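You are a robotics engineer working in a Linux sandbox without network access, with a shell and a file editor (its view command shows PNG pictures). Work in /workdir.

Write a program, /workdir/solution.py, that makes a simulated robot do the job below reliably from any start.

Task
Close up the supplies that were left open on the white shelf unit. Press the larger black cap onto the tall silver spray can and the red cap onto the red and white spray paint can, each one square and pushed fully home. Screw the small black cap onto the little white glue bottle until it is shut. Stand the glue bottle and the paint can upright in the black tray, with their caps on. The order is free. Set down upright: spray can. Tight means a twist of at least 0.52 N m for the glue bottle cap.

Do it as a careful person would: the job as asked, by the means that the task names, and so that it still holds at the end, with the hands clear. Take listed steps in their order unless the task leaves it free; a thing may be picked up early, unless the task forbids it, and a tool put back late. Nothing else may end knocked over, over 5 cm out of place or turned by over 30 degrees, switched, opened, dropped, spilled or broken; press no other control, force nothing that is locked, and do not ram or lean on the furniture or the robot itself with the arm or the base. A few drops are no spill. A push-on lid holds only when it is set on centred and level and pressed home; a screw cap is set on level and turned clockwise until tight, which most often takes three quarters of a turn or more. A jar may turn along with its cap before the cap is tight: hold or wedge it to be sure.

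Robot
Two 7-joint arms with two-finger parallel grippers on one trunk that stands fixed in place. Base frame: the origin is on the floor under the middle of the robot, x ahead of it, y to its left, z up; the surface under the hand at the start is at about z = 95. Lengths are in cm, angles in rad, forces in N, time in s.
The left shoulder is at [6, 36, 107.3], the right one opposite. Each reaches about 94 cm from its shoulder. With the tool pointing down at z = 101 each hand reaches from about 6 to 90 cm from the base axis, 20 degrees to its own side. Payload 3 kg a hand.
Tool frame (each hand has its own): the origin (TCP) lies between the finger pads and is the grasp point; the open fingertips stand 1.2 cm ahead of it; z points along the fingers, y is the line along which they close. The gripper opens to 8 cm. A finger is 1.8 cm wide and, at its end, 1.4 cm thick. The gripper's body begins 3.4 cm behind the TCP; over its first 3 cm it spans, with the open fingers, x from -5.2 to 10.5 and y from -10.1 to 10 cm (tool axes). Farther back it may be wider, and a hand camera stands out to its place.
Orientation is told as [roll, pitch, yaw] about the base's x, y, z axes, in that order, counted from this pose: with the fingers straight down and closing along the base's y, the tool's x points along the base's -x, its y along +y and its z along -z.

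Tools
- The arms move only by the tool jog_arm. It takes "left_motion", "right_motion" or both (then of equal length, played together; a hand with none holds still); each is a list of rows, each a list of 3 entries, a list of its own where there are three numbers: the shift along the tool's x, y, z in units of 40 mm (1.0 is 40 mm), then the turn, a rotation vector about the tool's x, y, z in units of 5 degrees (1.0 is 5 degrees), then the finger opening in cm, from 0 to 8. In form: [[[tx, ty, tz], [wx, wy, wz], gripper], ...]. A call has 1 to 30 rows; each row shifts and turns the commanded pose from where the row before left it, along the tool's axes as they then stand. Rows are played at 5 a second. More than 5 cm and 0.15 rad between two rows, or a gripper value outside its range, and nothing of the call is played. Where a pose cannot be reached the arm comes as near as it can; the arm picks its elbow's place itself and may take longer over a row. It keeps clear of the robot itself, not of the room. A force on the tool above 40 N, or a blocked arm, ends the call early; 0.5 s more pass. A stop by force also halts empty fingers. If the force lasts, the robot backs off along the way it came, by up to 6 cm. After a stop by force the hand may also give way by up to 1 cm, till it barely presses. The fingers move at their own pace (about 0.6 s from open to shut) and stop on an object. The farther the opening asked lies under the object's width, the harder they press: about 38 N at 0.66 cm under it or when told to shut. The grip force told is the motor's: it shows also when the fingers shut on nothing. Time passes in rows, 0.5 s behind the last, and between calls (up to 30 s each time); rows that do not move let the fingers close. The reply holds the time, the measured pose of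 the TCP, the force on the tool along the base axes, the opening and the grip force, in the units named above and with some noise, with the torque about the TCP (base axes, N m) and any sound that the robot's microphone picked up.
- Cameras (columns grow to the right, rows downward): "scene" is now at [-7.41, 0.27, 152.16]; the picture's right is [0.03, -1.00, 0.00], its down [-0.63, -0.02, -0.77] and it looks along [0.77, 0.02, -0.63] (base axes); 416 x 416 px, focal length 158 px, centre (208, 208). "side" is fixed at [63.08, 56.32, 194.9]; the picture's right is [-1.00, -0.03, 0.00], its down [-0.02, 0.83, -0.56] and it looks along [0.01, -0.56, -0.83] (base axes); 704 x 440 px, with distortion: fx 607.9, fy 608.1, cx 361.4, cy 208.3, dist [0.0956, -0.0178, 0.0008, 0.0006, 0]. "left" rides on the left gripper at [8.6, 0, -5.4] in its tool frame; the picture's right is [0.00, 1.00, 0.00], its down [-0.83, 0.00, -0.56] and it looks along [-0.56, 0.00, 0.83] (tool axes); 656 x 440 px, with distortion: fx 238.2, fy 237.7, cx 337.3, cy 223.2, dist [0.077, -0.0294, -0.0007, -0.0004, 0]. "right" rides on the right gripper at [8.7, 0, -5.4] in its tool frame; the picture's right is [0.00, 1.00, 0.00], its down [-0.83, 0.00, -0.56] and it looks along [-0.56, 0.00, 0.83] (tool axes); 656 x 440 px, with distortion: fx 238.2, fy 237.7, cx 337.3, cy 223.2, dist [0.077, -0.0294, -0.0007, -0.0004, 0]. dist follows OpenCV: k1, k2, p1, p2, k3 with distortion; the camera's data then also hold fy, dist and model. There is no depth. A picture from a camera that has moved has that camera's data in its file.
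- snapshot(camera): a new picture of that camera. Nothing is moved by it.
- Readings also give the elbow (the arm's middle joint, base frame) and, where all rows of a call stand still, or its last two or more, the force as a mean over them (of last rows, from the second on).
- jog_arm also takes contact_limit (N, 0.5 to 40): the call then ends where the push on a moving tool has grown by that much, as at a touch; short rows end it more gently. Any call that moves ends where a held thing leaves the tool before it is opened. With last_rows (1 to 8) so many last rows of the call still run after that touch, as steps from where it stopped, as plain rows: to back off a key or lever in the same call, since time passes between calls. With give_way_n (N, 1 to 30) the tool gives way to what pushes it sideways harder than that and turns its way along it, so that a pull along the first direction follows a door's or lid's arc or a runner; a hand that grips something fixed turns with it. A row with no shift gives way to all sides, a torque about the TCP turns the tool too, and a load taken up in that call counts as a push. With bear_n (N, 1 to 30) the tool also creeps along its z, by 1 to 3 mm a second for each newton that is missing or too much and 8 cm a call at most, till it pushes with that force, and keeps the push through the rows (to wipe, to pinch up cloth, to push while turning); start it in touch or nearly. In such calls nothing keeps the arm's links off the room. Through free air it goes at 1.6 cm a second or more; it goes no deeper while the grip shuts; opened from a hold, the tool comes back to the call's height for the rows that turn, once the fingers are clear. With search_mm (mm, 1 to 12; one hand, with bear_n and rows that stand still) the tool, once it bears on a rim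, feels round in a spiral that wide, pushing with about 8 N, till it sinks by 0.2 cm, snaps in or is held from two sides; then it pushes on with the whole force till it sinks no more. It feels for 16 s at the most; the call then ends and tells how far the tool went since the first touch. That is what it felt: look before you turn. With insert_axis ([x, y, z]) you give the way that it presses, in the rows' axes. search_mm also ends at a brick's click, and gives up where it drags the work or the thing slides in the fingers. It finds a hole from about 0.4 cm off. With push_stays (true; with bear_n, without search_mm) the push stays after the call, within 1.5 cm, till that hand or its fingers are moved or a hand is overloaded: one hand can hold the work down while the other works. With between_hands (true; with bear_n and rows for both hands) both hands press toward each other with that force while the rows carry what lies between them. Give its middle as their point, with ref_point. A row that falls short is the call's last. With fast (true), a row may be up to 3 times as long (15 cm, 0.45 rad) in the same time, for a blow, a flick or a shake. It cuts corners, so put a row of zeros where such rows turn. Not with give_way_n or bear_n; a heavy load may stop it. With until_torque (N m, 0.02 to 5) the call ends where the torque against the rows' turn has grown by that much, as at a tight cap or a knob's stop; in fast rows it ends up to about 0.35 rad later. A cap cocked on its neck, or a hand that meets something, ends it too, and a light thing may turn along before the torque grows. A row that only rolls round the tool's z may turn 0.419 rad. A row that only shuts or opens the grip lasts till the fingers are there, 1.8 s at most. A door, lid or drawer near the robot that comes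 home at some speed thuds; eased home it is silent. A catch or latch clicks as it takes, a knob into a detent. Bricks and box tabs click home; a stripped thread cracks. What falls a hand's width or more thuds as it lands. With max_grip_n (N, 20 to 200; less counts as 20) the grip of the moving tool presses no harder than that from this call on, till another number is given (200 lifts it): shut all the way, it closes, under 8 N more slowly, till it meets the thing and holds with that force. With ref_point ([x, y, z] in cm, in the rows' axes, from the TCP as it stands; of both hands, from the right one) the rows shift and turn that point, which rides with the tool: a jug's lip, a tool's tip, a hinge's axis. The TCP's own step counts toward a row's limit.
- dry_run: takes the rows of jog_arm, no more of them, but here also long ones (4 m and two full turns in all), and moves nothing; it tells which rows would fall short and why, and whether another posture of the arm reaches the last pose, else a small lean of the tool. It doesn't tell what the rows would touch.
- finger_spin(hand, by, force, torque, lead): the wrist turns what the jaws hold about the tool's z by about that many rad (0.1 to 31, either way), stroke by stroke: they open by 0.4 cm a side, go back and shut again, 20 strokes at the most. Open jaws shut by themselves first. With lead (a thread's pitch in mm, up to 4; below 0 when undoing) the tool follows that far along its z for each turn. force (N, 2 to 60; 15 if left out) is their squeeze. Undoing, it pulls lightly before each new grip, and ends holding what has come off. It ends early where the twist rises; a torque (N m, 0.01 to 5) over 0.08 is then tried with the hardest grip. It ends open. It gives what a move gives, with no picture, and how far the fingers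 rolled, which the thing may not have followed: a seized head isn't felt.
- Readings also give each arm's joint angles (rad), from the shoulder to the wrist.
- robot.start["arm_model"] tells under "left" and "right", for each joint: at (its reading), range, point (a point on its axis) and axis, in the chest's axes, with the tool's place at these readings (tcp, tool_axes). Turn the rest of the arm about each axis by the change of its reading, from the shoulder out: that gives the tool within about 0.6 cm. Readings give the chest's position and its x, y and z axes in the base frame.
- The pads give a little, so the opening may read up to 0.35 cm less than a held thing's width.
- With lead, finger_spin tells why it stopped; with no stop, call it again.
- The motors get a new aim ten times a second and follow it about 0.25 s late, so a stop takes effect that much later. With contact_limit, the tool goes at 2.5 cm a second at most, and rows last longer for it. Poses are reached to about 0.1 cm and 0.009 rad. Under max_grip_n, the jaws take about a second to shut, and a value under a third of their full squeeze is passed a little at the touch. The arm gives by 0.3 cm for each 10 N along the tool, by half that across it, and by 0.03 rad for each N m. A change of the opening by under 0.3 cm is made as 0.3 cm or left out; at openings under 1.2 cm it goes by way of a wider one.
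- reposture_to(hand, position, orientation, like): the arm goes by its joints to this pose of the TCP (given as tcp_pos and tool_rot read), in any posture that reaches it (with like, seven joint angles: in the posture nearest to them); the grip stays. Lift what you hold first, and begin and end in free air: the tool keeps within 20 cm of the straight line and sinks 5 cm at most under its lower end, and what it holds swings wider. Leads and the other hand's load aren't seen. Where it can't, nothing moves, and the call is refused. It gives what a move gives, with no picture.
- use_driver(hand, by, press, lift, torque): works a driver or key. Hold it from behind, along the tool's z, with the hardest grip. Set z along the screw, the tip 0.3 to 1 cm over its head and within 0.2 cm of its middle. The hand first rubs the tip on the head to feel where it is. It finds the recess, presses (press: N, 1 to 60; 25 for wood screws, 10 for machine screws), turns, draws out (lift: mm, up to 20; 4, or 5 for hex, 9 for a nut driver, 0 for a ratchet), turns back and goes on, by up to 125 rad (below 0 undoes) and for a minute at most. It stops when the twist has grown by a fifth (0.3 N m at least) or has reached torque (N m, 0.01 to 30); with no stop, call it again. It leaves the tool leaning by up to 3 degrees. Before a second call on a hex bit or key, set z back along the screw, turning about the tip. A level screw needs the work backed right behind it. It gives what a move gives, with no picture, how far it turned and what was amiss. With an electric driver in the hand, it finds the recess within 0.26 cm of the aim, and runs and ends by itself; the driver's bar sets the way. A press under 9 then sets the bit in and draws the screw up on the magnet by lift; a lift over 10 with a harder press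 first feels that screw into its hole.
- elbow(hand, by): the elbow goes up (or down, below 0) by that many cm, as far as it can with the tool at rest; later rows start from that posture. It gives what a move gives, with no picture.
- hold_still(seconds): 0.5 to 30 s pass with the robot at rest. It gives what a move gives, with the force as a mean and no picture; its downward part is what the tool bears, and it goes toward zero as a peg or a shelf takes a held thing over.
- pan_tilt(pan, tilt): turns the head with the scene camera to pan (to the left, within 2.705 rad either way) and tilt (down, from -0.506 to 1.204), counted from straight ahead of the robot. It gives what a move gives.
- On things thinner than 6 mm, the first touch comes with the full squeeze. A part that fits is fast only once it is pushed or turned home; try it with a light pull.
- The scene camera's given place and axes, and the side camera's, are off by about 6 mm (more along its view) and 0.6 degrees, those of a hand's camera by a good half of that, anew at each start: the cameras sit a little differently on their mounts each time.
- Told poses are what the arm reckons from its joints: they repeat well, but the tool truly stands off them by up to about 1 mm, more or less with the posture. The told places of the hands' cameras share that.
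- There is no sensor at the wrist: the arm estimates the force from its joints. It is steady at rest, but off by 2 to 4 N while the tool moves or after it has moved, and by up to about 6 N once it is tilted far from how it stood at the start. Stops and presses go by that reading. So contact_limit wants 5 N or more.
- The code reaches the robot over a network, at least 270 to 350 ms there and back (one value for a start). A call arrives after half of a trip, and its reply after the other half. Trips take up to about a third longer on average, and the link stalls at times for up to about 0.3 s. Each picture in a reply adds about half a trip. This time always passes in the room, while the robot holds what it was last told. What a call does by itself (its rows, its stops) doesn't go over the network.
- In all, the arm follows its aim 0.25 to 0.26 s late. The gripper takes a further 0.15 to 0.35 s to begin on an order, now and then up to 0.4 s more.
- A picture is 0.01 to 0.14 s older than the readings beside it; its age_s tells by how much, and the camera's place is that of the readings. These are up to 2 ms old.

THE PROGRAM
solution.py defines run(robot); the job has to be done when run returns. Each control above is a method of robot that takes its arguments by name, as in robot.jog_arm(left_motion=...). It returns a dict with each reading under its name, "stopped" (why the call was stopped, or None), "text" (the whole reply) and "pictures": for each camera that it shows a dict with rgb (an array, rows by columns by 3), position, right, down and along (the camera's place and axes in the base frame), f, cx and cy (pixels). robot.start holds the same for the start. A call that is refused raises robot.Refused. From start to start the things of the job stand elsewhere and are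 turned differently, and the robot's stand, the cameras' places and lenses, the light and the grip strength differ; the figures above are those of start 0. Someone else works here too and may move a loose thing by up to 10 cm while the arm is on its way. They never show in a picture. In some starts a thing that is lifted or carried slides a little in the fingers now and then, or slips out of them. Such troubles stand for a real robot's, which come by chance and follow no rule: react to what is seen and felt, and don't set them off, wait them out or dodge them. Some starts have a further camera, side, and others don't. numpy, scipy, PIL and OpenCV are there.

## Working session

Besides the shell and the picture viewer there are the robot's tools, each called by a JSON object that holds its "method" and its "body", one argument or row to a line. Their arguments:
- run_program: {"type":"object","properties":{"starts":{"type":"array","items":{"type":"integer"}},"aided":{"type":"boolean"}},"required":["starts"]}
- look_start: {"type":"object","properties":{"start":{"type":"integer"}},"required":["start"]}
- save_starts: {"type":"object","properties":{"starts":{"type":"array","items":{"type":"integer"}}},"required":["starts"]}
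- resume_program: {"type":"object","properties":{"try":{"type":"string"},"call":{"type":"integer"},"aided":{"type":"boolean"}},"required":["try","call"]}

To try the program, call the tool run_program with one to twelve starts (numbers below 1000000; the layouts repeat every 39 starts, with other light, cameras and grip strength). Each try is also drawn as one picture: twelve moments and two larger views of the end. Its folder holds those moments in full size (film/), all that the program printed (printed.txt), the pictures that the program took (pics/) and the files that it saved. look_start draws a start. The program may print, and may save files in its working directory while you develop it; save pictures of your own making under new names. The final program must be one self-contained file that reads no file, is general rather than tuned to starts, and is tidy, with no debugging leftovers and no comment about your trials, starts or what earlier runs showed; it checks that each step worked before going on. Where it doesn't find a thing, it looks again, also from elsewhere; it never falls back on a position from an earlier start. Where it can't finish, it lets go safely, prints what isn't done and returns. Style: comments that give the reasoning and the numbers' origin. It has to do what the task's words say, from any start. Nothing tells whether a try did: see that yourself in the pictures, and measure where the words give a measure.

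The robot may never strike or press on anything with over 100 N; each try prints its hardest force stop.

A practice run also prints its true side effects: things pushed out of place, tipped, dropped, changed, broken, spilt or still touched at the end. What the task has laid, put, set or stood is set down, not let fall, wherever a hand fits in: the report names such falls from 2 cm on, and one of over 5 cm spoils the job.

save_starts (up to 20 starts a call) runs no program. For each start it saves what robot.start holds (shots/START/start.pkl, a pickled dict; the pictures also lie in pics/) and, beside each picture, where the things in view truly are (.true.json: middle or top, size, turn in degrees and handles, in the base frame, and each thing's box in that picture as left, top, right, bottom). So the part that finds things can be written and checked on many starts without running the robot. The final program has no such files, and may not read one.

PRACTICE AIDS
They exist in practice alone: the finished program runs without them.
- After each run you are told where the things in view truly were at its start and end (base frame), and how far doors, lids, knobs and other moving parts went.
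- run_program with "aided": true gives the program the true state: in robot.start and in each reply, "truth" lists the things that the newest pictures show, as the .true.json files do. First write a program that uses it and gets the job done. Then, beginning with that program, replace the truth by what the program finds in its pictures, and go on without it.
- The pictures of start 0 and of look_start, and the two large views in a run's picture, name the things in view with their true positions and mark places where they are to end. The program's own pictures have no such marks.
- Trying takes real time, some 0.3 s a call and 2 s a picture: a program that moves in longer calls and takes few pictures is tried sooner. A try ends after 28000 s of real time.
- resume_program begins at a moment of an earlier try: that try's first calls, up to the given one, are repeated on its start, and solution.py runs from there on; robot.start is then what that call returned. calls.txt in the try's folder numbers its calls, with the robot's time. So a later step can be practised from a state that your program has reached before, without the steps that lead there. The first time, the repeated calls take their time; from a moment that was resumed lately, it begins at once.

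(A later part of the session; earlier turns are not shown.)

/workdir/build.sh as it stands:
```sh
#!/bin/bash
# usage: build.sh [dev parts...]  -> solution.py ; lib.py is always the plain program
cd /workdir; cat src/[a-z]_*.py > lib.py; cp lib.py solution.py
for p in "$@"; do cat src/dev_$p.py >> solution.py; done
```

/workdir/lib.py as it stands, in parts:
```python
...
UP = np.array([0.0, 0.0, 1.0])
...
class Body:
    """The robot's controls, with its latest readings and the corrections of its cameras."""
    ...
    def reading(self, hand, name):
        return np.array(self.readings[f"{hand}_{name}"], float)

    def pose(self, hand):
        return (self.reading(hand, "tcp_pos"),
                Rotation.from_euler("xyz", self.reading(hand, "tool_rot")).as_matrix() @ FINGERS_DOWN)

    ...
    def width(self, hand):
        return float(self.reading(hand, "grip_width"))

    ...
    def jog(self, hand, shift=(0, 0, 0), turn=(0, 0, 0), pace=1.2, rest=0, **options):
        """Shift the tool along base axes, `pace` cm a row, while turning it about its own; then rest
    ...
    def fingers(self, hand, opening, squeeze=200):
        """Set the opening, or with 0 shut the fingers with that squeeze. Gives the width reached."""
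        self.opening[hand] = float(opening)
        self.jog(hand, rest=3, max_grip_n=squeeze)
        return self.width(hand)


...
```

{"method": "run_program", "body": {
  "starts": [16,18,27,30,19,25,26,34,35,36,37,38],
  "aided": true
}}

```text
start 16: the program ran to its end; ended at 752 s after 342 calls; force stops 0; side effects: none; picture: runs/023_start16/film.png
truly, at the start (base frame, cm): hair spray can middle [60.0, 16.8, 108.1], turned -140.0 degrees; spray can middle [67.2, -4.5, 103.9], turned 88.0 degrees; glue bottle middle [55.6, -27.9, 100.3], turned 124.0 degrees; black tray middle [80.5, -16.7, 98.5], turned 126.0 degrees; hair spray button middle [60.0, 16.8, 122.5], slid to -0.0 (shut 0.0, open 0.4); glue bottle cap middle [53.0, -20.5, 95.8], turned -45.0 degrees; lid middle [46.0, -7.8, 97.6], turned -45.0 degrees
truly, at the end (base frame, cm): hair spray can middle [60.0, 16.8, 108.2], turned -140.0 degrees; spray can middle [79.1, -15.0, 104.3], turned 74.0 degrees; glue bottle middle [75.4, -23.9, 100.7], turned -177.0 degrees; black tray middle [80.5, -16.7, 98.5], turned 126.0 degrees; hanging socket bar middle [56.3, 71.8, 124.5], turned -105.0 degrees
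truly, parts that move: hair spray button slides from 0 (shut) to 4 (open) mm: -0 at the start, -0 to -0 on the way, -0 at the end
Done.

start 18: the program ran to its end; ended at 864 s after 387 calls; force stops 0; side effects: none; picture: runs/023_start18/film.png
truly, at the start (base frame, cm): hair spray can middle [73.0, -13.6, 108.1], turned -87.0 degrees; spray can middle [75.8, -41.5, 103.9], turned -146.0 degrees; glue bottle middle [64.4, -23.7, 100.3], turned -158.0 degrees; black tray middle [92.7, -24.9, 98.5], turned 131.0 degrees; glue bottle cap middle [54.0, -33.6, 95.8], turned -45.0 degrees
truly, at the end (base frame, cm): hair spray can middle [73.0, -13.6, 108.1], turned -87.0 degrees; spray can middle [85.7, -28.3, 104.3], turned -131.0 degrees; glue bottle middle [88.2, -36.1, 100.7], turned -106.0 degrees; black tray middle [92.7, -24.9, 98.5], turned 131.0 degrees; hanging socket bar middle [53.2, 46.6, 124.6], turned -105.0 degrees; delta printer plug middle [50.4, 47.2, 115.9], turned -105.0 degrees
truly, parts that move: hair spray button slides from 0 (shut) to 4 (open) mm: -0 at the start, -0 to -0 on the way, -0 at the end
Done.

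start 27: the program ran to its end; ended at 721 s after 321 calls; force stops 0; side effects: none; picture: runs/023_start27/film.png
truly, at the start (base frame, cm): hair spray can middle [67.8, 13.1, 108.1], turned -67.0 degrees; spray can middle [46.2, -7.8, 103.9], turned 135.0 degrees; glue bottle middle [74.0, -29.2, 100.3], turned 78.0 degrees; black tray middle [87.0, -3.2, 98.5], turned -22.0 degrees; hair spray button middle [67.8, 13.1, 122.5], slid to -0.0 (shut 0.0, open 0.4); hair spray cap middle [51.0, 11.4, 97.2], turned -45.0 degrees; glue bottle cap middle [43.2, -16.2, 95.8], turned -45.0 degrees
truly, at the end (base frame, cm): hair spray can middle [67.8, 13.1, 108.2], turned -67.0 degrees; spray can middle [84.3, -10.0, 104.3], turned 149.0 degrees; glue bottle middle [84.5, -2.2, 100.7], turned 103.0 degrees; black tray middle [87.0, -3.2, 98.5], turned -23.0 degrees
truly, parts that move: hair spray button slides from 0 (shut) to 4 (open) mm: -0 at the start, -0 to -0 on the way, -0 at the end; scrap crusher front roller turns from 0 (shut) to 360 (open) degrees: -0 at the start, -0 to -0 on the way, -0 at the end
Looking again: the black cap has left the left hand
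Done.

start 30: the program ran to its end; ended at 812 s after 353 calls; force stops 0; side effects: none; picture: runs/023_start30/film.png
truly, at the start (base frame, cm): hair spray can middle [67.0, 16.4, 108.1], turned 43.0 degrees; spray can middle [53.3, -0.4, 103.9], turned -31.0 degrees; glue bottle middle [49.4, -20.5, 100.3], turned 34.0 degrees; black tray middle [89.4, 1.2, 98.5], turned 162.0 degrees; hair spray button middle [67.0, 16.4, 122.5], slid to -0.0 (shut 0.0, open 0.4); hair spray cap middle [50.4, 17.5, 97.2], turned -45.0 degrees
truly, at the end (base frame, cm): hair spray can middle [67.0, 16.4, 108.2], turned 43.0 degrees; spray can middle [86.7, -0.4, 104.3], turned -1.0 degrees; glue bottle middle [89.5, -7.5, 100.7], turned 70.0 degrees; black tray middle [89.4, 1.2, 98.5], turned 162.0 degrees; hanging socket bar middle [52.7, 75.3, 124.5], turned -105.0 degrees
truly, parts that move: hair spray button slides from 0 (shut) to 4 (open) mm: -0 at the start, -0 to -0 on the way, -0 at the end
Done.

start 19: the program ran to its end; ended at 743 s after 381 calls; force stops 0; side effects: none; picture: runs/023_start19/film.png
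truly, at the start (base frame, cm): hair spray can middle [56.4, 21.7, 108.1], turned 9.0 degrees; spray can middle [52.5, -8.0, 103.9], turned -13.0 degrees; glue bottle middle [81.2, -27.7, 100.3], turned 73.0 degrees; black tray middle [80.9, -5.2, 98.5], turned -135.0 degrees; hair spray button middle [56.4, 21.7, 122.5], slid to -0.0 (shut 0.0, open 0.4); hair spray cap middle [66.0, 26.4, 97.2], turned -45.0 degrees; lid middle [51.1, 11.5, 97.6], turned -45.0 degrees
truly, at the end (base frame, cm): hair spray can middle [56.3, 21.7, 108.1], turned 9.0 degrees; spray can middle [74.6, -1.6, 104.3], turned -13.0 degrees; glue bottle middle [82.8, -10.9, 100.7], turned 84.0 degrees; black tray middle [80.9, -5.2, 98.5], turned -135.0 degrees; hair spray cap middle [56.3, 21.7, 123.0], turned -30.0 degrees; hair spray button middle [56.3, 21.7, 122.5], slid to -0.0 (shut 0.0, open 0.4)
truly, parts that move: hair spray button slides from 0 (shut) to 4 (open) mm: -0 at the start, -0 to -0 on the way, -0 at the end
Done.

start 25: the program ran to its end; ended at 624 s after 256 calls; force stops 0; side effects: ledge bottle tipped; ledge bottle was dropped, not set down; picture: runs/023_start25/film.png
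truly, at the start (base frame, cm): hair spray can middle [79.6, 30.2, 108.1], turned -45.0 degrees; spray can middle [55.9, 23.1, 103.9], turned -113.0 degrees; glue bottle middle [54.7, -19.0, 100.3], turned -60.0 degrees; black tray middle [87.3, -5.8, 98.5], turned 125.0 degrees; hair spray button middle [79.6, 30.2, 122.5], slid to -0.0 (shut 0.0, open 0.4)
truly, at the end (base frame, cm): hair spray can middle [79.6, 30.2, 108.1], turned -45.0 degrees; spray can middle [55.9, 23.1, 103.9], turned -113.0 degrees; glue bottle middle [30.5, -18.1, 2.1], turned -50.0 degrees; black tray middle [87.3, -5.8, 98.5], turned 125.0 degrees; hanging socket bar middle [52.7, 75.3, 124.5], turned -105.0 degrees; delta printer plug middle [49.9, 76.0, 115.9], turned -105.0 degrees
truly, parts that move: hair spray button slides from 0 (shut) to 4 (open) mm: -0 at the start, -0 to -0 on the way, -0 at the end
Looking again: stopped in row 3 (right hand): the held thing left the tool; the commanded pose is now the measured one
Looking again: the glue bottle has left the right hand
Not done: the glue bottle was not found; the black cap is not on; the red cap is not on; the glue cap is not tight; the glue bottle does not stand in the tray; the paint can does not stand in the tray

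start 26: the program ran to its end; ended at 756 s after 329 calls; force stops 0; side effects: ledge bottle tipped; picture: runs/023_start26/film.png
truly, at the start (base frame, cm): hair spray can middle [72.6, 2.8, 108.1], turned 43.0 degrees; spray can middle [50.1, -6.6, 103.9], turned -57.0 degrees; glue bottle middle [70.4, -25.0, 100.3], turned 2.0 degrees; black tray middle [97.7, -17.1, 98.5], turned 68.0 degrees; hair spray button middle [72.6, 2.8, 122.5], slid to -0.0 (shut 0.0, open 0.4); glue bottle cap middle [55.6, -30.1, 95.8], turned -45.0 degrees; lid middle [48.5, -17.4, 97.6], turned -45.0 degrees
truly, at the end (base frame, cm): hair spray can middle [72.6, 2.8, 108.1], turned 43.0 degrees; spray can middle [90.1, -15.9, 104.3], turned -12.0 degrees; glue bottle middle [72.8, -18.0, 97.1], turned 142.0 degrees; black tray middle [97.7, -17.1, 98.5], turned 68.0 degrees; hanging socket bar middle [59.8, 61.2, 124.5], turned -105.0 degrees; delta printer plug middle [57.0, 61.9, 115.9], turned -105.0 degrees
truly, parts that move: hair spray button slides from 0 (shut) to 4 (open) mm: -0 at the start, -0 to -0 on the way, -0 at the end
Looking again: stopped (right hand): the held thing left the tool; the commanded pose is now the measured one
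Looking again: the glue bottle has left the right hand
Not done: the glue bottle lies on its side; the glue bottle does not stand in the tray

start 34: the program ran to its end; ended at 1331 s after 574 calls; force stops 0; side effects: none; picture: runs/023_start34/film.png
truly, at the start (base frame, cm): hair spray can middle [75.1, 7.5, 108.1], turned -161.0 degrees; spray can middle [39.9, 8.2, 103.9], turned -78.0 degrees; glue bottle middle [74.5, -33.6, 100.3], turned 43.0 degrees; black tray middle [91.6, -6.2, 98.5], turned -69.0 degrees; hair spray button middle [75.1, 7.5, 122.5], slid to -0.0 (shut 0.0, open 0.4); hair spray cap middle [57.1, 10.8, 97.2], turned -45.0 degrees; glue bottle cap middle [49.3, -16.8, 95.8], turned -45.0 degrees; lid middle [42.2, -4.0, 97.6], turned -45.0 degrees
truly, at the end (base frame, cm): hair spray can middle [75.1, 7.5, 108.2], turned -160.0 degrees; spray can middle [80.9, -5.7, 104.3], turned -92.0 degrees; glue bottle middle [90.0, -9.7, 100.7], turned -146.0 degrees; black tray middle [91.6, -6.2, 98.5], turned -69.0 degrees; hanging socket bar middle [52.7, 75.3, 124.5], turned -105.0 degrees; delta printer plug middle [49.9, 76.0, 115.9], turned -105.0 degrees
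truly, parts that move: hair spray button slides from 0 (shut) to 4 (open) mm: -0 at the start, -0 to -0 on the way, -0 at the end; scrap crusher rear roller turns from 0 (shut) to 360 (open) degrees: -0 at the start, -0 to -0 on the way, -0 at the end
Looking again: stopped in row 1 (right hand): the held thing left the tool; the commanded pose is now the measured one
Looking again: the black cap has left the right hand
Looking again: stopped (left hand): the held thing left the tool; the commanded pose is now the measured one
Looking again: the black cap has left the left hand
Done.

start 35: the program ran to its end; ended at 743 s after 283 calls; force stops 0; side effects: ledge bottle tipped; ledge bottle was dropped, not set down; picture: runs/023_start35/film.png
truly, at the start (base frame, cm): hair spray can middle [70.4, 16.2, 108.1], turned 171.0 degrees; spray can middle [53.2, 3.4, 103.9], turned 61.0 degrees; glue bottle middle [63.9, -27.8, 100.3], turned 96.0 degrees; black tray middle [90.9, -0.8, 98.5], turned -22.0 degrees; hair spray button middle [70.4, 16.2, 122.5], slid to -0.0 (shut 0.0, open 0.4)
truly, at the end (base frame, cm): hair spray can middle [70.4, 16.2, 108.1], turned 171.0 degrees; spray can middle [53.1, 3.4, 103.9], turned 61.0 degrees; glue bottle middle [52.2, -37.1, 2.1], turned 110.0 degrees; black tray middle [90.9, -0.8, 98.5], turned -22.0 degrees; hanging socket bar middle [52.7, 75.3, 124.5], turned -105.0 degrees
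truly, parts that move: hair spray button slides from 0 (shut) to 4 (open) mm: -0 at the start, -0 to -0 on the way, -0 at the end; scrap crusher front roller turns from 0 (shut) to 360 (open) degrees: -0 at the start, -0 to -0 on the way, -0 at the end
Looking again: stopped in row 3 (left hand): the held thing left the tool; the commanded pose is now the measured one
Looking again: the left hand did not get the glue bottle
Looking again: stopped in row 1 (right hand): the held thing left the tool; the commanded pose is now the measured one
Looking again: the glue bottle has left the right hand
Not done: the glue bottle was not found; the glue cap is not tight; the glue bottle does not stand in the tray; the paint can does not stand in the tray

start 36: the program ran to its end; ended at 496 s after 221 calls; force stops 0; side effects: none; picture: runs/023_start36/film.png
truly, at the start (base frame, cm): hair spray can middle [73.8, 11.0, 108.1], turned 134.0 degrees; spray can middle [64.3, -5.2, 103.9], turned -92.0 degrees; glue bottle middle [73.5, -19.9, 100.3], turned 1.0 degrees; black tray middle [91.6, -14.3, 98.5], turned -134.0 degrees; hair spray button middle [73.8, 11.0, 122.5], slid to -0.0 (shut 0.0, open 0.4); lid middle [48.9, 2.2, 97.6], turned -45.0 degrees; hair spray cap middle [63.7, 17.0, 97.2], turned -45.0 degrees
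truly, at the end (base frame, cm): hair spray can middle [73.8, 11.0, 108.1], turned 134.0 degrees; spray can middle [84.9, -10.8, 104.3], turned -93.0 degrees; glue bottle middle [89.8, -16.1, 100.7], turned 173.0 degrees; black tray middle [91.6, -14.3, 98.5], turned -134.0 degrees; hanging socket bar middle [56.3, 71.8, 124.5], turned -105.0 degrees; delta printer plug middle [53.5, 72.5, 115.9], turned -105.0 degrees
truly, parts that move: hair spray button slides from 0 (shut) to 4 (open) mm: -0 at the start, -0 to -0 on the way, -0 at the end
Done.

start 37: the program ran to its end; ended at 486 s after 218 calls; force stops 0; side effects: none; picture: runs/023_start37/film.png
truly, at the start (base frame, cm): hair spray can middle [68.4, 24.5, 108.1], turned -153.0 degrees; spray can middle [75.0, 1.6, 103.9], turned 51.0 degrees; glue bottle middle [74.0, -25.4, 100.3], turned 121.0 degrees; black tray middle [93.3, -13.1, 98.5], turned -69.0 degrees
truly, at the end (base frame, cm): hair spray can middle [68.4, 24.5, 108.1], turned -153.0 degrees; spray can middle [90.6, -11.7, 104.3], turned 36.0 degrees; glue bottle middle [86.9, -18.4, 100.7], turned -154.0 degrees; black tray middle [93.3, -13.1, 98.5], turned -69.0 degrees; hanging socket bar middle [56.3, 71.8, 124.5], turned -105.0 degrees; delta printer plug middle [53.5, 72.5, 115.9], turned -105.0 degrees
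truly, parts that move: hair spray button slides from 0 (shut) to 4 (open) mm: -0 at the start, -0 to -0 on the way, -0 at the end; scrap crusher front roller turns from 0 (shut) to 360 (open) degrees: -0 at the start, -0 to -0 on the way, -0 at the end; scrap crusher rear roller turns from 0 (shut) to 360 (open) degrees: -0 at the start, -0 to -0 on the way, -0 at the end
Done.

start 38: the program ran to its end; ended at 481 s after 217 calls; force stops 0; side effects: none; picture: runs/023_start38/film.png
truly, at the start (base frame, cm): hair spray can middle [68.0, -22.8, 108.1], turned -69.0 degrees; spray can middle [64.3, -31.6, 103.9], turned -43.0 degrees; glue bottle middle [44.6, -41.6, 100.3], turned -95.0 degrees; black tray middle [91.4, -34.4, 98.5], turned -51.0 degrees; hair spray button middle [68.0, -22.8, 122.5], slid to -0.0 (shut 0.0, open 0.4); glue bottle cap middle [50.6, -37.1, 95.8], turned -45.0 degrees; lid middle [43.6, -24.3, 97.6], turned -45.0 degrees
truly, at the end (base frame, cm): hair spray can middle [68.0, -22.8, 108.1], turned -70.0 degrees; spray can middle [81.2, -37.0, 104.3], turned -43.0 degrees; glue bottle middle [87.0, -41.3, 100.7], turned -62.0 degrees; black tray middle [91.3, -34.4, 98.5], turned -51.0 degrees; hanging socket bar middle [53.1, 46.6, 124.6], turned -105.0 degrees
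truly, parts that move: hair spray button slides from 0 (shut) to 4 (open) mm: -0 at the start, -0 to -0 on the way, -0 at the end
Done.
```

```bash
cd /workdir; for s in 25 35; do echo "---- $s"; n=$(grep -n "SURPRISE stopped" runs/023_start$s/log.txt | head -1 | cut -d: -f1); sed -n "$((n-9)),$((n+3))p" runs/023_start$s/log.txt | cut -c1-190; done
```

```text
---- 25
#159 jog r t361.0 p[49.86, -19.03, 115.6] F[6.4, -4.0, 0.3] Tz0.41,-0.59 w3.62,39.4
#160 jog r t362.4 p[49.88, -19.13, 115.62] F[10.2, -4.1, -0.9] Tz0.48,-0.85 w3.58,38.4
#161 jog r t363.8 p[49.96, -19.12, 115.62] F[10.6, -5.2, -0.9] Tz0.59,-1.04 w3.58,36.5
#162 jog r t365.7 p[49.98, -19.16, 115.65] F[11.0, -5.2, -0.5] Tz0.19,-0.5 w3.42,39.9
#163 jog r t367.1 p[50.04, -19.25, 115.69] F[12.9, -5.4, 0.4] Tz0.35,-0.44 w3.3,35.3
#164 jog r t369.0 p[50.17, -19.28, 115.77] F[16.0, -5.9, 0.2] Tz0.2,-0.26 w2.33,36.4
#165 jog r t370.6 p[50.18, -19.37, 115.86] F[16.5, -7.8, 2.3] Tz0.21,-0.17 w0.0,32.4 STOP stopped in row 3 (right hand): the held thing left the tool; the commanded pose is now the measured 
#166 jog l t373.5 p[49.47, -18.67, 107.71] F[-1.0, -2.4, 2.4] Tz-0.15,0.12 w7.95,0.1 HEARD thud, thud, thud
#167 jog l t375.7 p[53.6, -12.34, 109.51] F[0.5, -1.8, 1.8] Tz-0.07,0.13 w7.95,0.1
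!! SURPRISE stopped in row 3 (right hand): the held thing left the tool; the commanded pose is now the measured one
== find_missing
#170 rep l t382.4 p[53.65, -12.33, 114.57] F[1.0, -1.5, 0.3] Tz-0.11,0.08 w7.95,0.1
#171 snap left
---- 35
#163 jog r t373.5 p[44.57, -14.15, 130.42] F[-0.8, 0.9, 0.8] Tz0.07,0.0 w5.34,0.0
#164 jog r t374.9 p[44.57, -14.15, 130.42] F[-1.2, 0.8, 0.5] Tz0.1,-0.01 w5.34,0.1
#165 jog r t376.7 p[44.54, -14.16, 130.46] F[-1.6, 0.6, 0.8] Tz0.06,-0.06 w3.71,31.0
#166 jog r t378.6 p[44.61, -14.19, 130.44] F[-0.1, -1.5, 0.9] Tz0.45,-0.21 w3.71,31.2
#167 jog r t380.0 p[44.66, -14.29, 130.4] F[0.7, -3.1, 0.9] Tz0.57,-0.26 w3.71,31.0
#168 jog r t381.9 p[44.61, -14.33, 130.45] F[-1.4, -5.1, 1.9] Tz0.18,-0.13 w3.71,30.7 <glue bottle in hand [0.91, 0.81, 5.96]t15>
#169 jog r t384.1 p[44.51, -14.42, 130.46] F[-5.3, -6.8, 2.0] Tz0.05,0.32 w3.74,30.9 HEARD snap STOP stopped in row 3 (left hand): the held thing left the tool; the commanded pose is now the
#170 jog l t386.3 p[45.16, -13.32, 122.47] F[-2.1, -0.2, -2.6] Tz0.32,0.06 w8.0,0.2
#171 jog l t388.3 p[44.73, -6.36, 123.82] F[-0.4, -2.3, -3.3] Tz-0.01,0.13 w8.0,0.0
!! SURPRISE stopped in row 3 (left hand): the held thing left the tool; the commanded pose is now the measured one
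== tighten right
#173 rep l t397.8 p[30.04, 47.98, 138.02] F[0.7, 0.1, 0.0] Tz-0.06,-0.02 w8.0,0.0
#174 rep r t429.1 p[49.54, -19.05, 130.35] F[-0.1, 0.3, 0.0] Tz0.09,0.0 w3.74,31.4
```

```bash
cd /workdir && s=26; n=$(grep -n "SURPRISE stopped" runs/023_start$s/log.txt | head -1 | cut -d: -f1); sed -n "$((n-7)),$((n+3))p" runs/023_start$s/log.txt | cut -c1-190; for s in 25 26 35; do echo "-- $s"; grep "^== \(take\|tighten\|start_thread\|find\|put\)\|SURPRISE\|FAULT" runs/023_start$s/log.txt | cut -c1-70 | tr '\n' '|' | cut -c1-1100; echo; done
```

```text
#265 snap right
   FIT confirm glue bottle m0.69 e0.74 s1.00 moved[0.1, 0.1, 0.0] err[-0.5, 0.6, 0.6]mm tilt0.0/0
#266 jog r t597.5 p[57.26, -32.27, 105.83] F[-0.8, 2.0, 2.0] Tz-0.06,-0.2 w5.33,0.1
#267 jog r t599.4 p[57.25, -32.24, 105.84] F[-0.9, 1.8, 2.0] Tz-0.04,-0.2 w3.66,39.3
#268 jog r t601.3 p[57.26, -32.29, 109.33] F[0.3, 2.2, -0.8] Tz-0.18,-0.15 w3.66,39.2 <glue bottle in hand [-3.99, -0.07, 3.85]t0>
== set_down right
#269 rep r t606.2 p[66.8, -24.43, 116.38] F[-0.9, 1.8, 2.0] Tz-0.03,-0.13 w0.0,30.4 HEARD thud STOP stopped (right hand): the held thing left the tool; the commanded pose is now the measured
!! SURPRISE stopped (right hand): the held thing left the tool; the commanded pose is now the measured one
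== find_missing
#272 rep r t612.4 p[66.73, -24.43, 126.41] F[1.3, 1.2, 0.4] Tz0.0,-0.14 w0.0,30.8
#273 snap right
-- 25
== take red cap left lean15 cost1.3 to[56.0, 23.3, 109.7]|FAULT drop:red cap|== find_missing|== take glue cap right lean-0 cost1.0 to[54.8, -19.0, 104.5]|== start_thread right|== tighten right|!! SURPRISE stopped in row 3 (right hand): the held thing left the too|== find_missing|

-- 26
FAULT lay:glue cap|== take glue cap right lean30 cost3.2 to[55.4, -30.4, 95.0]|!! SURPRISE false set_down|== put_aside right|FAULT done|== find_missing|== take red cap right lean-0 cost1.1 to[50.1, -6.5, 109.7]|== take black cap right lean-40 cost7.7 to[72.6, 2.8, 120.8]|== take glue cap right lean-0 cost1.4 to[55.4, -30.4, 95.0]|FAULT? inverted False 0|== take glue cap right lean-0 cost1.4 to[70.4, -25.0, 104.5]|== start_thread right|== tighten right|!! SURPRISE false set_down|== put_aside right|== take glue bottle right lean-50 cost7.4 to[91.1, -11.5, 95.4]|!! SURPRISE stopped (right hand): the held thing left the tool; the co|== find_missing|== take paint can right lean-50 cost6.4 to[90.1, -16.3, 95.4]|

-- 35
== take red cap left lean-0 cost1.1 to[53.2, 3.5, 109.7]|== take black cap left lean30 cost2.4 to[70.5, 16.3, 120.8]|== take glue cap right lean-0 cost1.1 to[63.9, -27.9, 104.5]|== start_thread right|== tighten right|!! SURPRISE stopped in row 3 (left hand): the held thing left the tool|== tighten right|!! SURPRISE the left hand did not get the glue bottle|== tighten right|!! SURPRISE stopped in row 1 (right hand): the held thing left the too|== find_missing|
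```

```bash
cd /workdir && show(){ a=$(grep -n "== start_thread" runs/$1/log.txt | head -1 | cut -d: -f1); sed -n "$((a-4)),$((a+$2))p" runs/$1/log.txt | sed -E 's/^#([0-9]+) (jog|rep) ([lr]) t[0-9.]+ /\1 \3 /; s/, /,/g' | cut -c1-130; }; show 023_start25 66 | awk 'NR<32 || NR%3==0'; echo; show 023_start35 30
```

```text
   FIT confirm glue cap m0.76 e0.76 s1.00 moved[-1.3,-1.8,0.0] err[-0.6,-1.1,0.1]mm tilt0.0/0 (old)
69 r p[58.3,-1.06,96.56] F[0.5,-2.1,0.2] Tz-0.08,0.1 w5.4,0.1
70 r p[58.32,-1.07,96.56] F[0.4,-2.1,0.4] Tz-0.09,0.1 w3.67,41.1
71 r p[58.38,-1.09,100.04] F[1.4,-1.2,-1.4] Tz0.05,0.1 w3.67,40.9
== start_thread right
72 r p[53.79,-15.17,113.62] F[1.1,-0.8,-0.7] Tz-0.02,-0.04 w3.67,41.0
#73 snap right
   FIT confirm glue bottle m0.64 e0.70 s1.00 moved[-2.7,-1.7,0.0] err[-1.5,-1.7,0.6]mm tilt0.0/0 (old)
   FIT gauge glue cap m0.54 e0.54 s0.70 moved[-1.5,-0.4,1.2] err[-47.5,-142.6,171.9]mm tilt0.1/0 (old)
74 r p[54.74,-19.09,108.44] F[-0.2,-2.4,-0.7] Tz-0.01,-0.03 w3.67,40.6
75 r p[54.71,-19.07,108.26] F[0.0,-2.6,0.0] Tz0.0,-0.02 w3.67,40.5
76 r p[54.66,-19.1,106.8] F[0.5,-1.2,-0.4] Tz0.05,-0.02 w3.67,41.5
77 r p[54.67,-19.08,106.29] F[-1.8,-1.5,8.3] Tz0.1,-0.03 w3.67,41.0
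78 r p[54.76,-18.98,106.15] F[0.1,-0.0,10.6] Tz0.09,-0.04 w3.67,41.2
79 r p[54.66,-19.09,109.98] F[-0.8,-1.3,-0.2] Tz0.0,0.01 w3.67,40.8
#80 snap right
   FIT gauge glue bottle m0.50 e0.51 s0.88 moved[-0.0,-0.3,3.9] err[-2.5,-0.4,42.8]mm tilt0.5/0 (old)
   FIT start_thread glue bottle m0.12 e0.23 s1.00 moved[-6.4,1.2,0.0] err[-7.9,-0.5,0.6]mm tilt0.0/0 (old)
== tighten right
81 r p[52.23,-18.97,112.96] F[-0.1,-0.3,-1.6] Tz-0.06,0.09 w3.67,40.7
82 r p[49.71,-18.92,115.7] F[-1.4,-0.3,-1.6] Tz-0.09,0.08 w3.67,41.3
83 l p[30.02,48.01,138.0] F[0.7,-0.6,0.9] Tz0.09,-0.07 w5.8,0.1
84 l p[47.2,-2.68,126.94] F[0.5,-2.4,0.3] Tz-0.04,0.06 w5.8,0.1
85 l p[53.59,-12.3,109.36] F[-0.5,-0.8,1.1] Tz0.12,-0.12 w5.8,0.0
86 l p[49.95,-18.68,107.99] F[-0.5,-1.5,0.9] Tz0.03,-0.18 w5.8,0.1
87 l p[49.97,-18.79,108.02] F[-1.4,-1.3,0.1] Tz0.14,-0.17 w5.8,0.1
88 l p[49.9,-18.82,107.99] F[-2.5,-0.2,0.7] Tz0.09,-0.19 w3.98,40.1
89 r p[49.66,-18.89,115.7] F[0.3,-1.7,0.9] Tz-0.06,0.04 w5.38,0.1
90 r p[49.66,-18.89,115.69] F[-0.6,-1.1,0.6] Tz0.01,0.03 w5.38,0.0
91 r p[49.67,-18.89,115.69] F[0.4,-1.4,0.5] Tz-0.07,0.02 w5.38,0.0
92 r p[49.67,-18.9,115.68] F[0.3,-0.5,-0.3] Tz-0.05,0.02 w5.38,0.1
94 r p[49.65,-18.9,115.7] F[1.4,-0.2,-0.6] Tz0.08,-0.1 w3.65,41.3
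97 r p[49.7,-18.89,115.68] F[3.0,-1.4,-0.6] Tz0.19,-0.31 w3.65,40.6
100 r p[49.75,-18.93,115.64] F[3.7,-0.9,-0.1] Tz0.03,-0.27 w3.65,41.0
103 r p[49.73,-18.98,115.62] F[4.6,-1.5,-1.0] Tz-0.01,-0.28 w3.65,41.1
106 r p[49.74,-18.95,115.61] F[6.6,-3.0,-1.4] Tz0.02,-0.26 w3.65,41.1
109 r p[49.73,-19.02,115.6] F[4.7,-2.9,-1.2] Tz0.04,-0.07 w3.65,41.3
112 r p[49.73,-19.0,115.6] F[3.9,-2.2,0.6] Tz0.12,-0.03 w3.65,41.5
115 r p[49.7,-18.89,115.63] F[-0.1,-2.0,-0.7] Tz-0.08,-0.18 w5.35,0.1
118 r p[49.72,-18.9,115.62] F[0.1,-1.1,-1.2] Tz0.15,-0.19 w5.35,0.0
121 r p[49.72,-18.91,115.61] F[1.1,-0.0,0.6] Tz0.05,-0.05 w3.67,41.0
124 r p[49.7,-18.92,115.61] F[1.3,-2.3,-0.1] Tz-0.1,0.1 w3.65,41.2
127 r p[49.78,-19.01,115.62] F[4.3,-4.1,-1.1] Tz0.4,-0.43 w3.67,40.7
130 r p[49.73,-18.98,115.6] F[3.1,-1.9,-0.2] Tz0.72,-0.9 w3.67,40.9

   FIT confirm glue cap m0.40 e0.70 s1.00 moved[1.3,-0.9,0.0] err[0.8,-0.8,0.1]mm tilt0.0/0
89 r p[48.17,-11.35,96.51] F[0.3,-0.1,0.8] Tz0.12,-0.01 w5.38,0.1
90 r p[48.18,-11.35,96.5] F[0.3,-0.2,0.8] Tz0.13,-0.02 w3.67,31.2
91 r p[48.14,-11.33,99.98] F[0.9,-0.4,-0.9] Tz0.03,-0.01 w3.67,31.6 <glue cap in hand [-0.06,0.06,0.68]t0>
== start_thread right
92 r p[60.0,-26.91,113.68] F[-1.1,-0.1,-0.4] Tz-0.04,-0.01 w3.67,30.5 <glue cap in hand [-0.1,0.02,0.98]t0>
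#93 snap right
   FIT confirm glue bottle m0.63 e0.68 s1.00 moved[0.9,-0.1,0.0] err[0.5,-0.7,0.6]mm tilt0.0/0
   FIT gauge glue cap m0.26 e0.42 s0.61 moved[-0.4,-1.6,-2.3] err[0.5,-1.7,0.6]mm tilt0.1/0
94 r p[63.93,-27.67,108.35] F[-0.9,-1.0,0.3] Tz0.08,0.07 w3.67,30.4
95 r p[64.08,-27.76,108.21] F[-1.0,-0.9,0.0] Tz0.09,-0.02 w3.67,30.1
96 r p[63.98,-27.67,108.19] F[-0.4,-0.9,-0.8] Tz0.1,-0.02 w3.67,29.9
97 r p[63.97,-27.73,108.2] F[-0.6,-1.1,-1.0] Tz0.08,-0.04 w3.67,30.3
98 r p[63.99,-27.78,106.76] F[-0.7,-1.1,1.2] Tz0.08,-0.04 w3.67,30.1
99 r p[64.04,-27.76,106.52] F[-0.5,-1.0,8.3] Tz0.13,-0.04 w3.67,30.2
100 r p[64.04,-27.72,106.4] F[-2.3,-2.3,12.1] Tz-0.04,-0.09 w3.67,29.8
101 r p[64.01,-27.75,110.12] F[-1.4,-0.5,-2.1] Tz0.0,-0.08 w3.67,30.2 <glue bottle in hand [-0.07,-0.03,6.02]t0>
#102 snap right
   FIT gauge glue bottle m0.51 e0.52 s0.86 moved[-0.3,0.2,3.3] err[-2.1,-1.8,3.0]mm tilt0.1/0
   FIT start_thread glue bottle m0.09 e0.18 s1.00 moved[-2.1,-3.8,0.0] err[-3.6,-5.5,-37.4]mm tilt0.0/0
== tighten right
103 r p[44.48,-14.18,130.41] F[1.2,0.3,-2.0] Tz-0.13,-0.06 w3.67,30.3
104 l p[29.98,48.03,138.0] F[1.2,0.3,-1.8] Tz-0.06,-0.14 w5.77,0.0
105 l p[44.7,-6.31,123.88] F[-0.2,0.4,-1.2] Tz0.15,-0.12 w5.77,0.1
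106 l p[44.65,-13.7,122.47] F[0.5,1.0,-2.4] Tz0.05,-0.17 w5.77,0.1
107 l p[44.75,-13.74,122.58] F[-0.2,-0.7,-2.4] Tz0.04,-0.17 w5.77,0.0
108 l p[44.76,-13.79,122.57] F[-2.0,-0.6,-2.7] Tz-0.06,-0.18 w4.02,30.7
109 r p[44.62,-14.17,130.41] F[1.0,-0.1,-1.0] Tz-0.17,0.09 w5.34,0.1
110 r p[44.54,-14.15,130.38] F[-0.2,-0.4,-0.9] Tz-0.16,0.13 w5.34,0.0 <glue bottle in hand [0.17,0.03,5.98]t1>
111 r p[44.55,-14.16,130.37] F[-0.4,-0.2,-1.3] Tz-0.1,0.13 w5.34,0.1
112 r p[44.53,-14.16,130.39] F[-0.7,0.2,-0.8] Tz0.07,0.06 w5.34,0.0
113 r p[44.55,-14.16,130.39] F[-0.6,0.4,-0.6] Tz0.08,0.02 w3.63,31.0
114 r p[44.55,-14.15,130.39] F[0.3,-0.0,-1.2] Tz-0.03,0.01 w3.63,30.3
115 r p[44.56,-14.12,130.38] F[-0.2,0.2,-1.7] Tz-0.01,-0.02 w3.63,30.3
116 r p[44.57,-14.11,130.37] F[0.6,0.5,-2.2] Tz-0.02,0.0 w3.63,31.2
```

```bash
cd /workdir && cat > dev/tw.py <<'EOF'
# compact view of the tighten phase: per stroke the twist of both hands (0.01 Nm), side force, and remarks
import sys,re,glob
for run in sys.argv[1:]:
  for d in sorted(glob.glob(f'/workdir/runs/{run}')):
    L=open(d+'/log.txt').read().split('\n'); out=[]; on=False; cur=[]; notes=[]; F=[]; hand=None; g=0
    def flush():
        global cur,notes,F
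        if cur: out.append('   '+' '.join(cur)+f' |F{max(F):.0f} '+' '.join(notes))
        cur=[];notes=[];F=[]
    for l in L:
        if l.startswith('== tighten'): flush(); on=True; hand=l.split()[2][0]; out.append('  T'); continue
        if l.startswith('==') or l.startswith('!!'): flush(); on=False
        m=re.match(r'#(\d+) jog (\w) t\S+ p\[.*?\] F\[(.*?)\] Tz(\S+),(\S+) w([\d.]+),([\d.]+)(.*)',l)
        if on and m and m[2]==hand:
            if float(m[6])>4.5: flush(); continue
            f=eval(m[3]); F.append((f[0]**2+f[1]**2)**.5); cur.append(f"{float(m[4])*100:.0f}/{-float(m[5])*100:.0f}"); g=max(g,float(m[7]))
            notes+=re.findall(r'in hand .*?(t\d+)>',m[8])+re.findall(r'HEARD (\w+)',m[8])+re.findall('STOP',m[8])
    print(d.split('/')[-1],f'grip{g:.0f}'); print('\n'.join(out))
EOF
python3 dev/tw.py 023_start25 023_start35 023_start36 023_start37 023_start38 022_start33
```

```text
023_start25 grip42
  T
   -6/-10 8/10 6/19 14/24 19/31 8/17 0/31 3/27 -8/27 13/30 -1/28 14/31 6/29 2/26 -6/25 -8/14 4/7 -1/-2 12/13 12/3 -7/4 |F7 
   16/16 -2/18 5/5 2/-3 -3/-9 -10/-10 28/14 39/22 40/43 7/31 69/89 72/90 56/71 65/78 79/110 67/74 74/86 59/64 35/44 17/59 77/102 |F6 
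   -7/27 66/71 75/62 95/79 63/77 63/78 63/66 51/57 41/63 68/100 36/63 50/32 31/45 93/64 41/59 48/85 59/104 19/50 35/44 20/26 21/17 |F18 STOP
023_start35 grip32
  T
   8/-2 -3/-1 -1/2 -2/-0 4/3 4/-6 6/4 -7/-4 0/-4 4/1 23/-2 20/-11 5/4 9/-3 12/-9 6/7 5/-7 -7/6 5/5 5/-3 -9/-8 |F4 t1
   14/-6 0/-6 0/-5 16/4 15/12 51/35 36/32 15/30 67/64 57/54 48/46 55/76 70/83 50/63 42/56 45/41 43/29 59/45 71/57 48/44 41/22 |F10 t3
   6/6 45/21 57/26 18/13 5/-32 |F9 t15 t23 snap STOP
  T
  T
023_start36 grip42
  T
   -1/6 10/6 -3/4 8/4 3/-4 4/10 0/5 -5/-7 -1/1 -2/-1 -1/-11 6/-12 9/-16 6/-15 1/-14 14/-14 6/-11 -8/-5 -5/-2 7/-2 4/-3 |F5 
   -3/2 -2/3 2/1 1/2 -8/2 14/20 42/44 61/58 79/78 81/92 |F2 
023_start37 grip42
  T
   7/-10 -1/-10 -11/-17 4/-10 -1/-10 -1/-16 10/-3 0/-7 -12/-3 -2/3 0/9 -5/-7 -9/-5 -4/-18 -2/-10 3/-3 0/-13 -3/-21 7/-27 7/-21 1/-17 |F6 t1
   5/-16 3/-15 -2/-20 2/-19 10/-21 -1/-22 16/-18 28/-1 47/16 37/-2 54/25 71/45 77/73 |F6 t3 t3
023_start38 grip46
  T
   -4/28 -8/30 -2/27 1/29 -19/26 -1/32 -9/27 -7/33 -5/34 3/29 -15/25 -8/34 -10/23 -9/23 -5/24 -10/21 0/16 -12/19 -1/20 -2/21 1/25 |F2 
   -1/15 -6/14 3/14 -3/14 -1/28 29/57 38/79 68/100 71/113 |F3 
022_start33 grip45
  T
   0/-54 3/-53 15/-51 8/-52 4/-47 6/-25 0/-9 6/-36 4/-22 8/-27 5/-12 -3/-29 16/-28 5/-21 10/-19 5/-19 6/-20 9/-20 7/-19 8/-21 -3/-26 |F6 t1
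   5/-43 -5/-51 9/-35 1/-34 18/-13 34/-10 53/16 70/45 56/23 65/37 4/-20 50/12 95/64 81/58 |F3 t3 t5
```

```bash
cd /workdir && python3 dev/tw.py '02[0-3]_*' | awk '/^02/{if(n)print n,k,last; n=$1" "$2; k=0; last=""} /\|F/{k++; split($0,a,"|"); m=split(a[1],b," "); s=""; for(i=(m>8?m-7:1);i<=m;i++) s=s" "b[i]; last="n"m":"s" |"a[2]} END{print n,k,last}' | sed 's/_start/_/' | sort -k2,2 | cut -c1-125; cat src/dev_x2.py
```

```text
020_3 grip0 0 
021_10 grip0 0 
021_3 grip0 0 
021_7 grip0 0 
022_18 grip0 0 
022_27 grip0 0 
022_30 grip0 0 
022_31 grip0 0 
020_22 grip30 2 n19: 59/70 51/47 80/74 47/49 34/52 46/48 71/67 88/72 |F5 t1
021_6 grip31 2 n12: 17/-8 42/32 52/45 58/43 64/57 84/49 91/55 82/73 |F4 
020_6 grip32 2 n7: -12/4 -13/6 1/5 14/16 41/56 49/67 64/79 |F3 
023_19 grip32 2 n15: 16/31 52/47 61/53 18/36 27/39 38/71 57/59 73/86 |F4 
023_30 grip32 2 n19: 61/71 71/77 47/65 54/52 22/45 41/48 74/87 86/87 |F5 
023_35 grip32 3 n5: 6/6 45/21 57/26 18/13 5/-32 |F9 t15 t23 snap STOP
023_18 grip33 2 n11: -8/-6 26/12 42/35 50/50 77/70 55/65 79/73 81/87 |F3 
020_2 grip34 2 n16: 20/6 32/27 71/34 51/7 41/29 30/18 60/58 54/30 |F3 t1
020_5 grip34 2 n14: 39/55 36/52 25/41 73/53 81/62 84/79 61/69 94/97 |F3 
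021_5 grip34 2 n11: 1/4 8/24 26/45 56/48 27/23 58/72 63/58 81/87 |F4 
022_21 grip34 2 n14: 26/1 48/2 52/20 61/29 69/43 23/-1 82/59 63/54 |F4 
022_17 grip35 2 n9: -7/-0 -9/-0 -5/3 1/13 23/36 42/59 59/57 77/85 |F2 
022_20 grip36 2 n14: 54/21 83/42 60/44 62/24 50/46 35/17 88/70 69/70 |F4 
022_24 grip36 2 n10: -12/-30 -11/-32 8/-20 37/8 55/19 72/42 90/33 92/66 |F3 
020_11 grip37 2 n10: -3/-28 -16/-31 -8/-30 14/-13 33/9 45/27 64/49 66/59 |F2 t0
020_13 grip37 2 n17: 59/80 53/83 78/97 88/108 64/94 86/107 97/120 106/137 |F4 t0
022_16 grip38 2 n14: -6/21 9/19 25/38 47/73 47/78 40/61 56/93 76/104 |F3 t0
023_16 grip38 2 n20: 53/91 66/93 12/33 51/77 48/81 39/79 66/83 68/102 |F5 t0 t1 t1
020_12 grip39 2 n11: -1/-34 -4/-35 12/-9 35/8 48/27 53/34 46/31 83/59 |F2 
021_12 grip39 2 n11: -4/-38 -15/-42 3/-17 24/1 54/22 55/26 71/41 89/61 |F4 
022_28 grip39 2 n13: 16/41 32/66 65/85 62/80 72/87 63/72 68/96 87/105 |F6 
023_26 grip39 2 n9: 1/9 6/9 5/11 20/28 33/44 45/83 64/96 72/95 |F3 
023_34 grip39 2 n12: 24/-26 10/-40 34/-4 66/11 64/30 55/10 51/18 91/48 |F2 t0
020_15 grip40 2 n10: 8/12 12/10 14/12 12/25 25/36 62/53 74/76 73/86 |F2 t1
020_7 grip40 2 n12: 5/18 5/36 26/60 56/78 58/87 39/58 69/85 85/85 |F4 
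023_27 grip40 2 n11: -7/14 -1/15 17/32 42/54 46/67 60/92 64/104 80/114 |F3 
022_23 grip41 2 n9: 22/-58 24/-56 11/-57 31/-47 28/-34 72/-11 89/23 95/41 |F2 
023_25 grip42 3 n21: 93/64 41/59 48/85 59/104 19/50 35/44 20/26 21/17 |F18 STOP
023_36 grip42 2 n10: 2/1 1/2 -8/2 14/20 42/44 61/58 79/78 81/92 |F2 
023_37 grip42 2 n13: -1/-22 16/-18 28/-1 47/16 37/-2 54/25 71/45 77/73 |F6 t3 t3
020_10 grip44 2 n10: 12/-3 13/1 7/-0 8/3 42/19 68/36 73/58 96/73 |F2 
020_9 grip44 2 n12: -12/35 18/57 39/66 44/83 59/100 76/84 80/99 77/110 |F3 
022_33 grip45 2 n14: 53/16 70/45 56/23 65/37 4/-20 50/12 95/64 81/58 |F3 t3 t5
023_38 grip46 2 n9: -6/14 3/14 -3/14 -1/28 29/57 38/79 68/100 71/113 |F3 
def run(robot):
    b=Body(robot); h='left'
    P=[b.posture(h)]+[np.array(x) for x in ([0.27,-1.28,0.63,2.5,-0.41,0.76,1.01],[-0.04,-1.21,1.1,2.59,-0.34,0.45,1.39],[-0.48,-1.24,1.51,2.33,-0.27,0.34,1.62])]
    for i,s in ((0,.5),(0,.5),(0,.6),(0,.7),(0,.8),(0,.9),(0,.7),(0,0),(0,.4)):
        q=P[i]+s*(P[i+1]-P[i])
        try: b.swing(h,q); m='ok'
        except Surprise as e: m=str(e)[-9:]
        print(i,s,m,np.round(b.posture(h)-q,2).tolist(),np.round(links(h,q)['elbow']).tolist(),np.round(b.reading(h,'elbow')).tolist(),np.round(links(h,b.posture(h))['wrist']).tolist())
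```

```bash
cd /workdir && cat > src/dev_x3.py <<'EOF'


def run(robot):
    b=Body(robot); h='right'; o='left'; b.opening={h:0.,o:0.}
    def yaws():
        T={t['name']:t for t in b.readings.get('truth',[])}
        c,t=T.get('glue bottle cap'),T.get('glue bottle')
        hy=np.degrees(np.arctan2(*b.pose(h)[1][1::-1,0]))
        return np.array([c['yaw'] if c else np.nan,t['yaw'] if t else np.nan,hy]),(t['tilt'] if t else -1)
    def tw(): return f"{b.reading(h,'torque')[2]*100:.0f}/{-b.reading(o,'torque')[2]*100:.0f}"
    w=lambda a:(a+180)%360-180
    b.jog(h,turn=2.0*UP,rest=1); b.fingers(h,5.35); b.jog(h,turn=-2.1*UP); b.jog(h,turn=.1*UP,rest=2); b.fingers(h,0)
    y0,_=yaws(); print('y0',y0,tw())
    for k in range(22):
        b.jog(h,turn=(0.1 if k<4 else .05)*UP,rest=2); a=tw(); y,t=yaws(); d=-w(y-y0); more=''
        if k in (8,12,16):
            for _ in range(3): b.jog(h,rest=1); more+=' '+tw()
        print(f"hand{d[2]:.0f} thread{d[0]-d[1]:.0f} body{d[1]:.0f} t{t} T{a}{more} w{b.width(h)},{b.width(o)}")
EOF
./build.sh x3
```

```text
(no output)
```

{"method": "resume_program", "body": {
  "try": "023_start35",
  "call": 113,
  "aided": true
}}

```text
start 35: the program ran to its end; ended at 347 s after 36 calls; force stops 0; side effects: ledge bottle is still touched; ledge bottle/cap is still touched; picture: runs/024_start35/film.png
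truly, at the start (base frame, cm): hair spray can middle [70.4, 16.2, 108.1], turned 171.0 degrees; spray can middle [53.2, 3.4, 103.9], turned 61.0 degrees; glue bottle middle [63.9, -27.8, 100.3], turned 96.0 degrees; black tray middle [90.9, -0.8, 98.5], turned -22.0 degrees; hair spray button middle [70.4, 16.2, 122.5], slid to -0.0 (shut 0.0, open 0.4)
truly, at the end (base frame, cm): hair spray can middle [70.4, 16.2, 108.1], turned 171.0 degrees; spray can middle [53.1, 3.4, 103.9], turned 61.0 degrees; glue bottle middle [44.7, -14.3, 124.4], turned -171.0 degrees; black tray middle [90.9, -0.8, 98.5], turned -22.0 degrees; glue bottle cap middle [44.6, -14.1, 129.3], turned 112.0 degrees; lid middle [53.1, 3.4, 112.3], turned -28.0 degrees; hair spray button middle [70.4, 16.2, 122.5], slid to -0.0 (shut 0.0, open 0.4); hair spray cap middle [70.4, 16.2, 123.0], turned -45.0 degrees
truly, parts that move: hair spray button slides from 0 (shut) to 4 (open) mm: -0 at the start, -0 to -0 on the way, -0 at the end; scrap crusher front roller turns from 0 (shut) to 360 (open) degrees: -0 at the start, -0 to -0 on the way, -0 at the end
y0 [ 174.         -157.          -20.71773295] -15/-16
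hand6 thread5 body-0 t1 T-12/-14 w3.67,4.02
hand11 thread11 body-0 t1 T7/-5 w3.67,4.02
hand17 thread17 body-0 t1 T13/-2 w3.67,4.02
hand23 thread22 body-0 t1 T14/22 w3.67,4.02
hand25 thread25 body-0 t1 T27/31 w3.67,4.02
hand28 thread26 body1 t1 T29/36 w3.67,4.02
hand31 thread29 body1 t1 T40/48 w3.67,4.02
hand34 thread31 body2 t1 T41/41 w3.67,3.98
hand36 thread32 body4 t1 T25/42 12/28 12/27 12/27 w3.67,3.98
hand40 thread32 body7 t1 T12/21 w3.67,3.94
hand42 thread32 body9 t0 T43/27 w3.67,3.94
hand44 thread35 body9 t0 T66/35 w3.67,3.94
hand47 thread38 body9 t0 T81/71 80/70 79/69 78/69 w3.67,3.9
hand50 thread40 body9 t0 T84/73 w3.67,3.94
hand53 thread39 body10 t1 T74/66 w3.67,3.94
hand56 thread39 body10 t1 T58/76 w3.63,3.94
hand59 thread39 body10 t1 T67/79 66/77 66/78 65/77 w3.63,3.94
hand61 thread40 body11 t2 T79/72 w3.63,3.94
hand64 thread42 body12 t2 T83/86 w3.63,3.94
hand67 thread44 body12 t2 T89/92 w3.63,3.94
hand70 thread47 body12 t2 T92/94 w3.63,3.94
hand73 thread48 body14 t2 T80/71 w3.63,3.94
```

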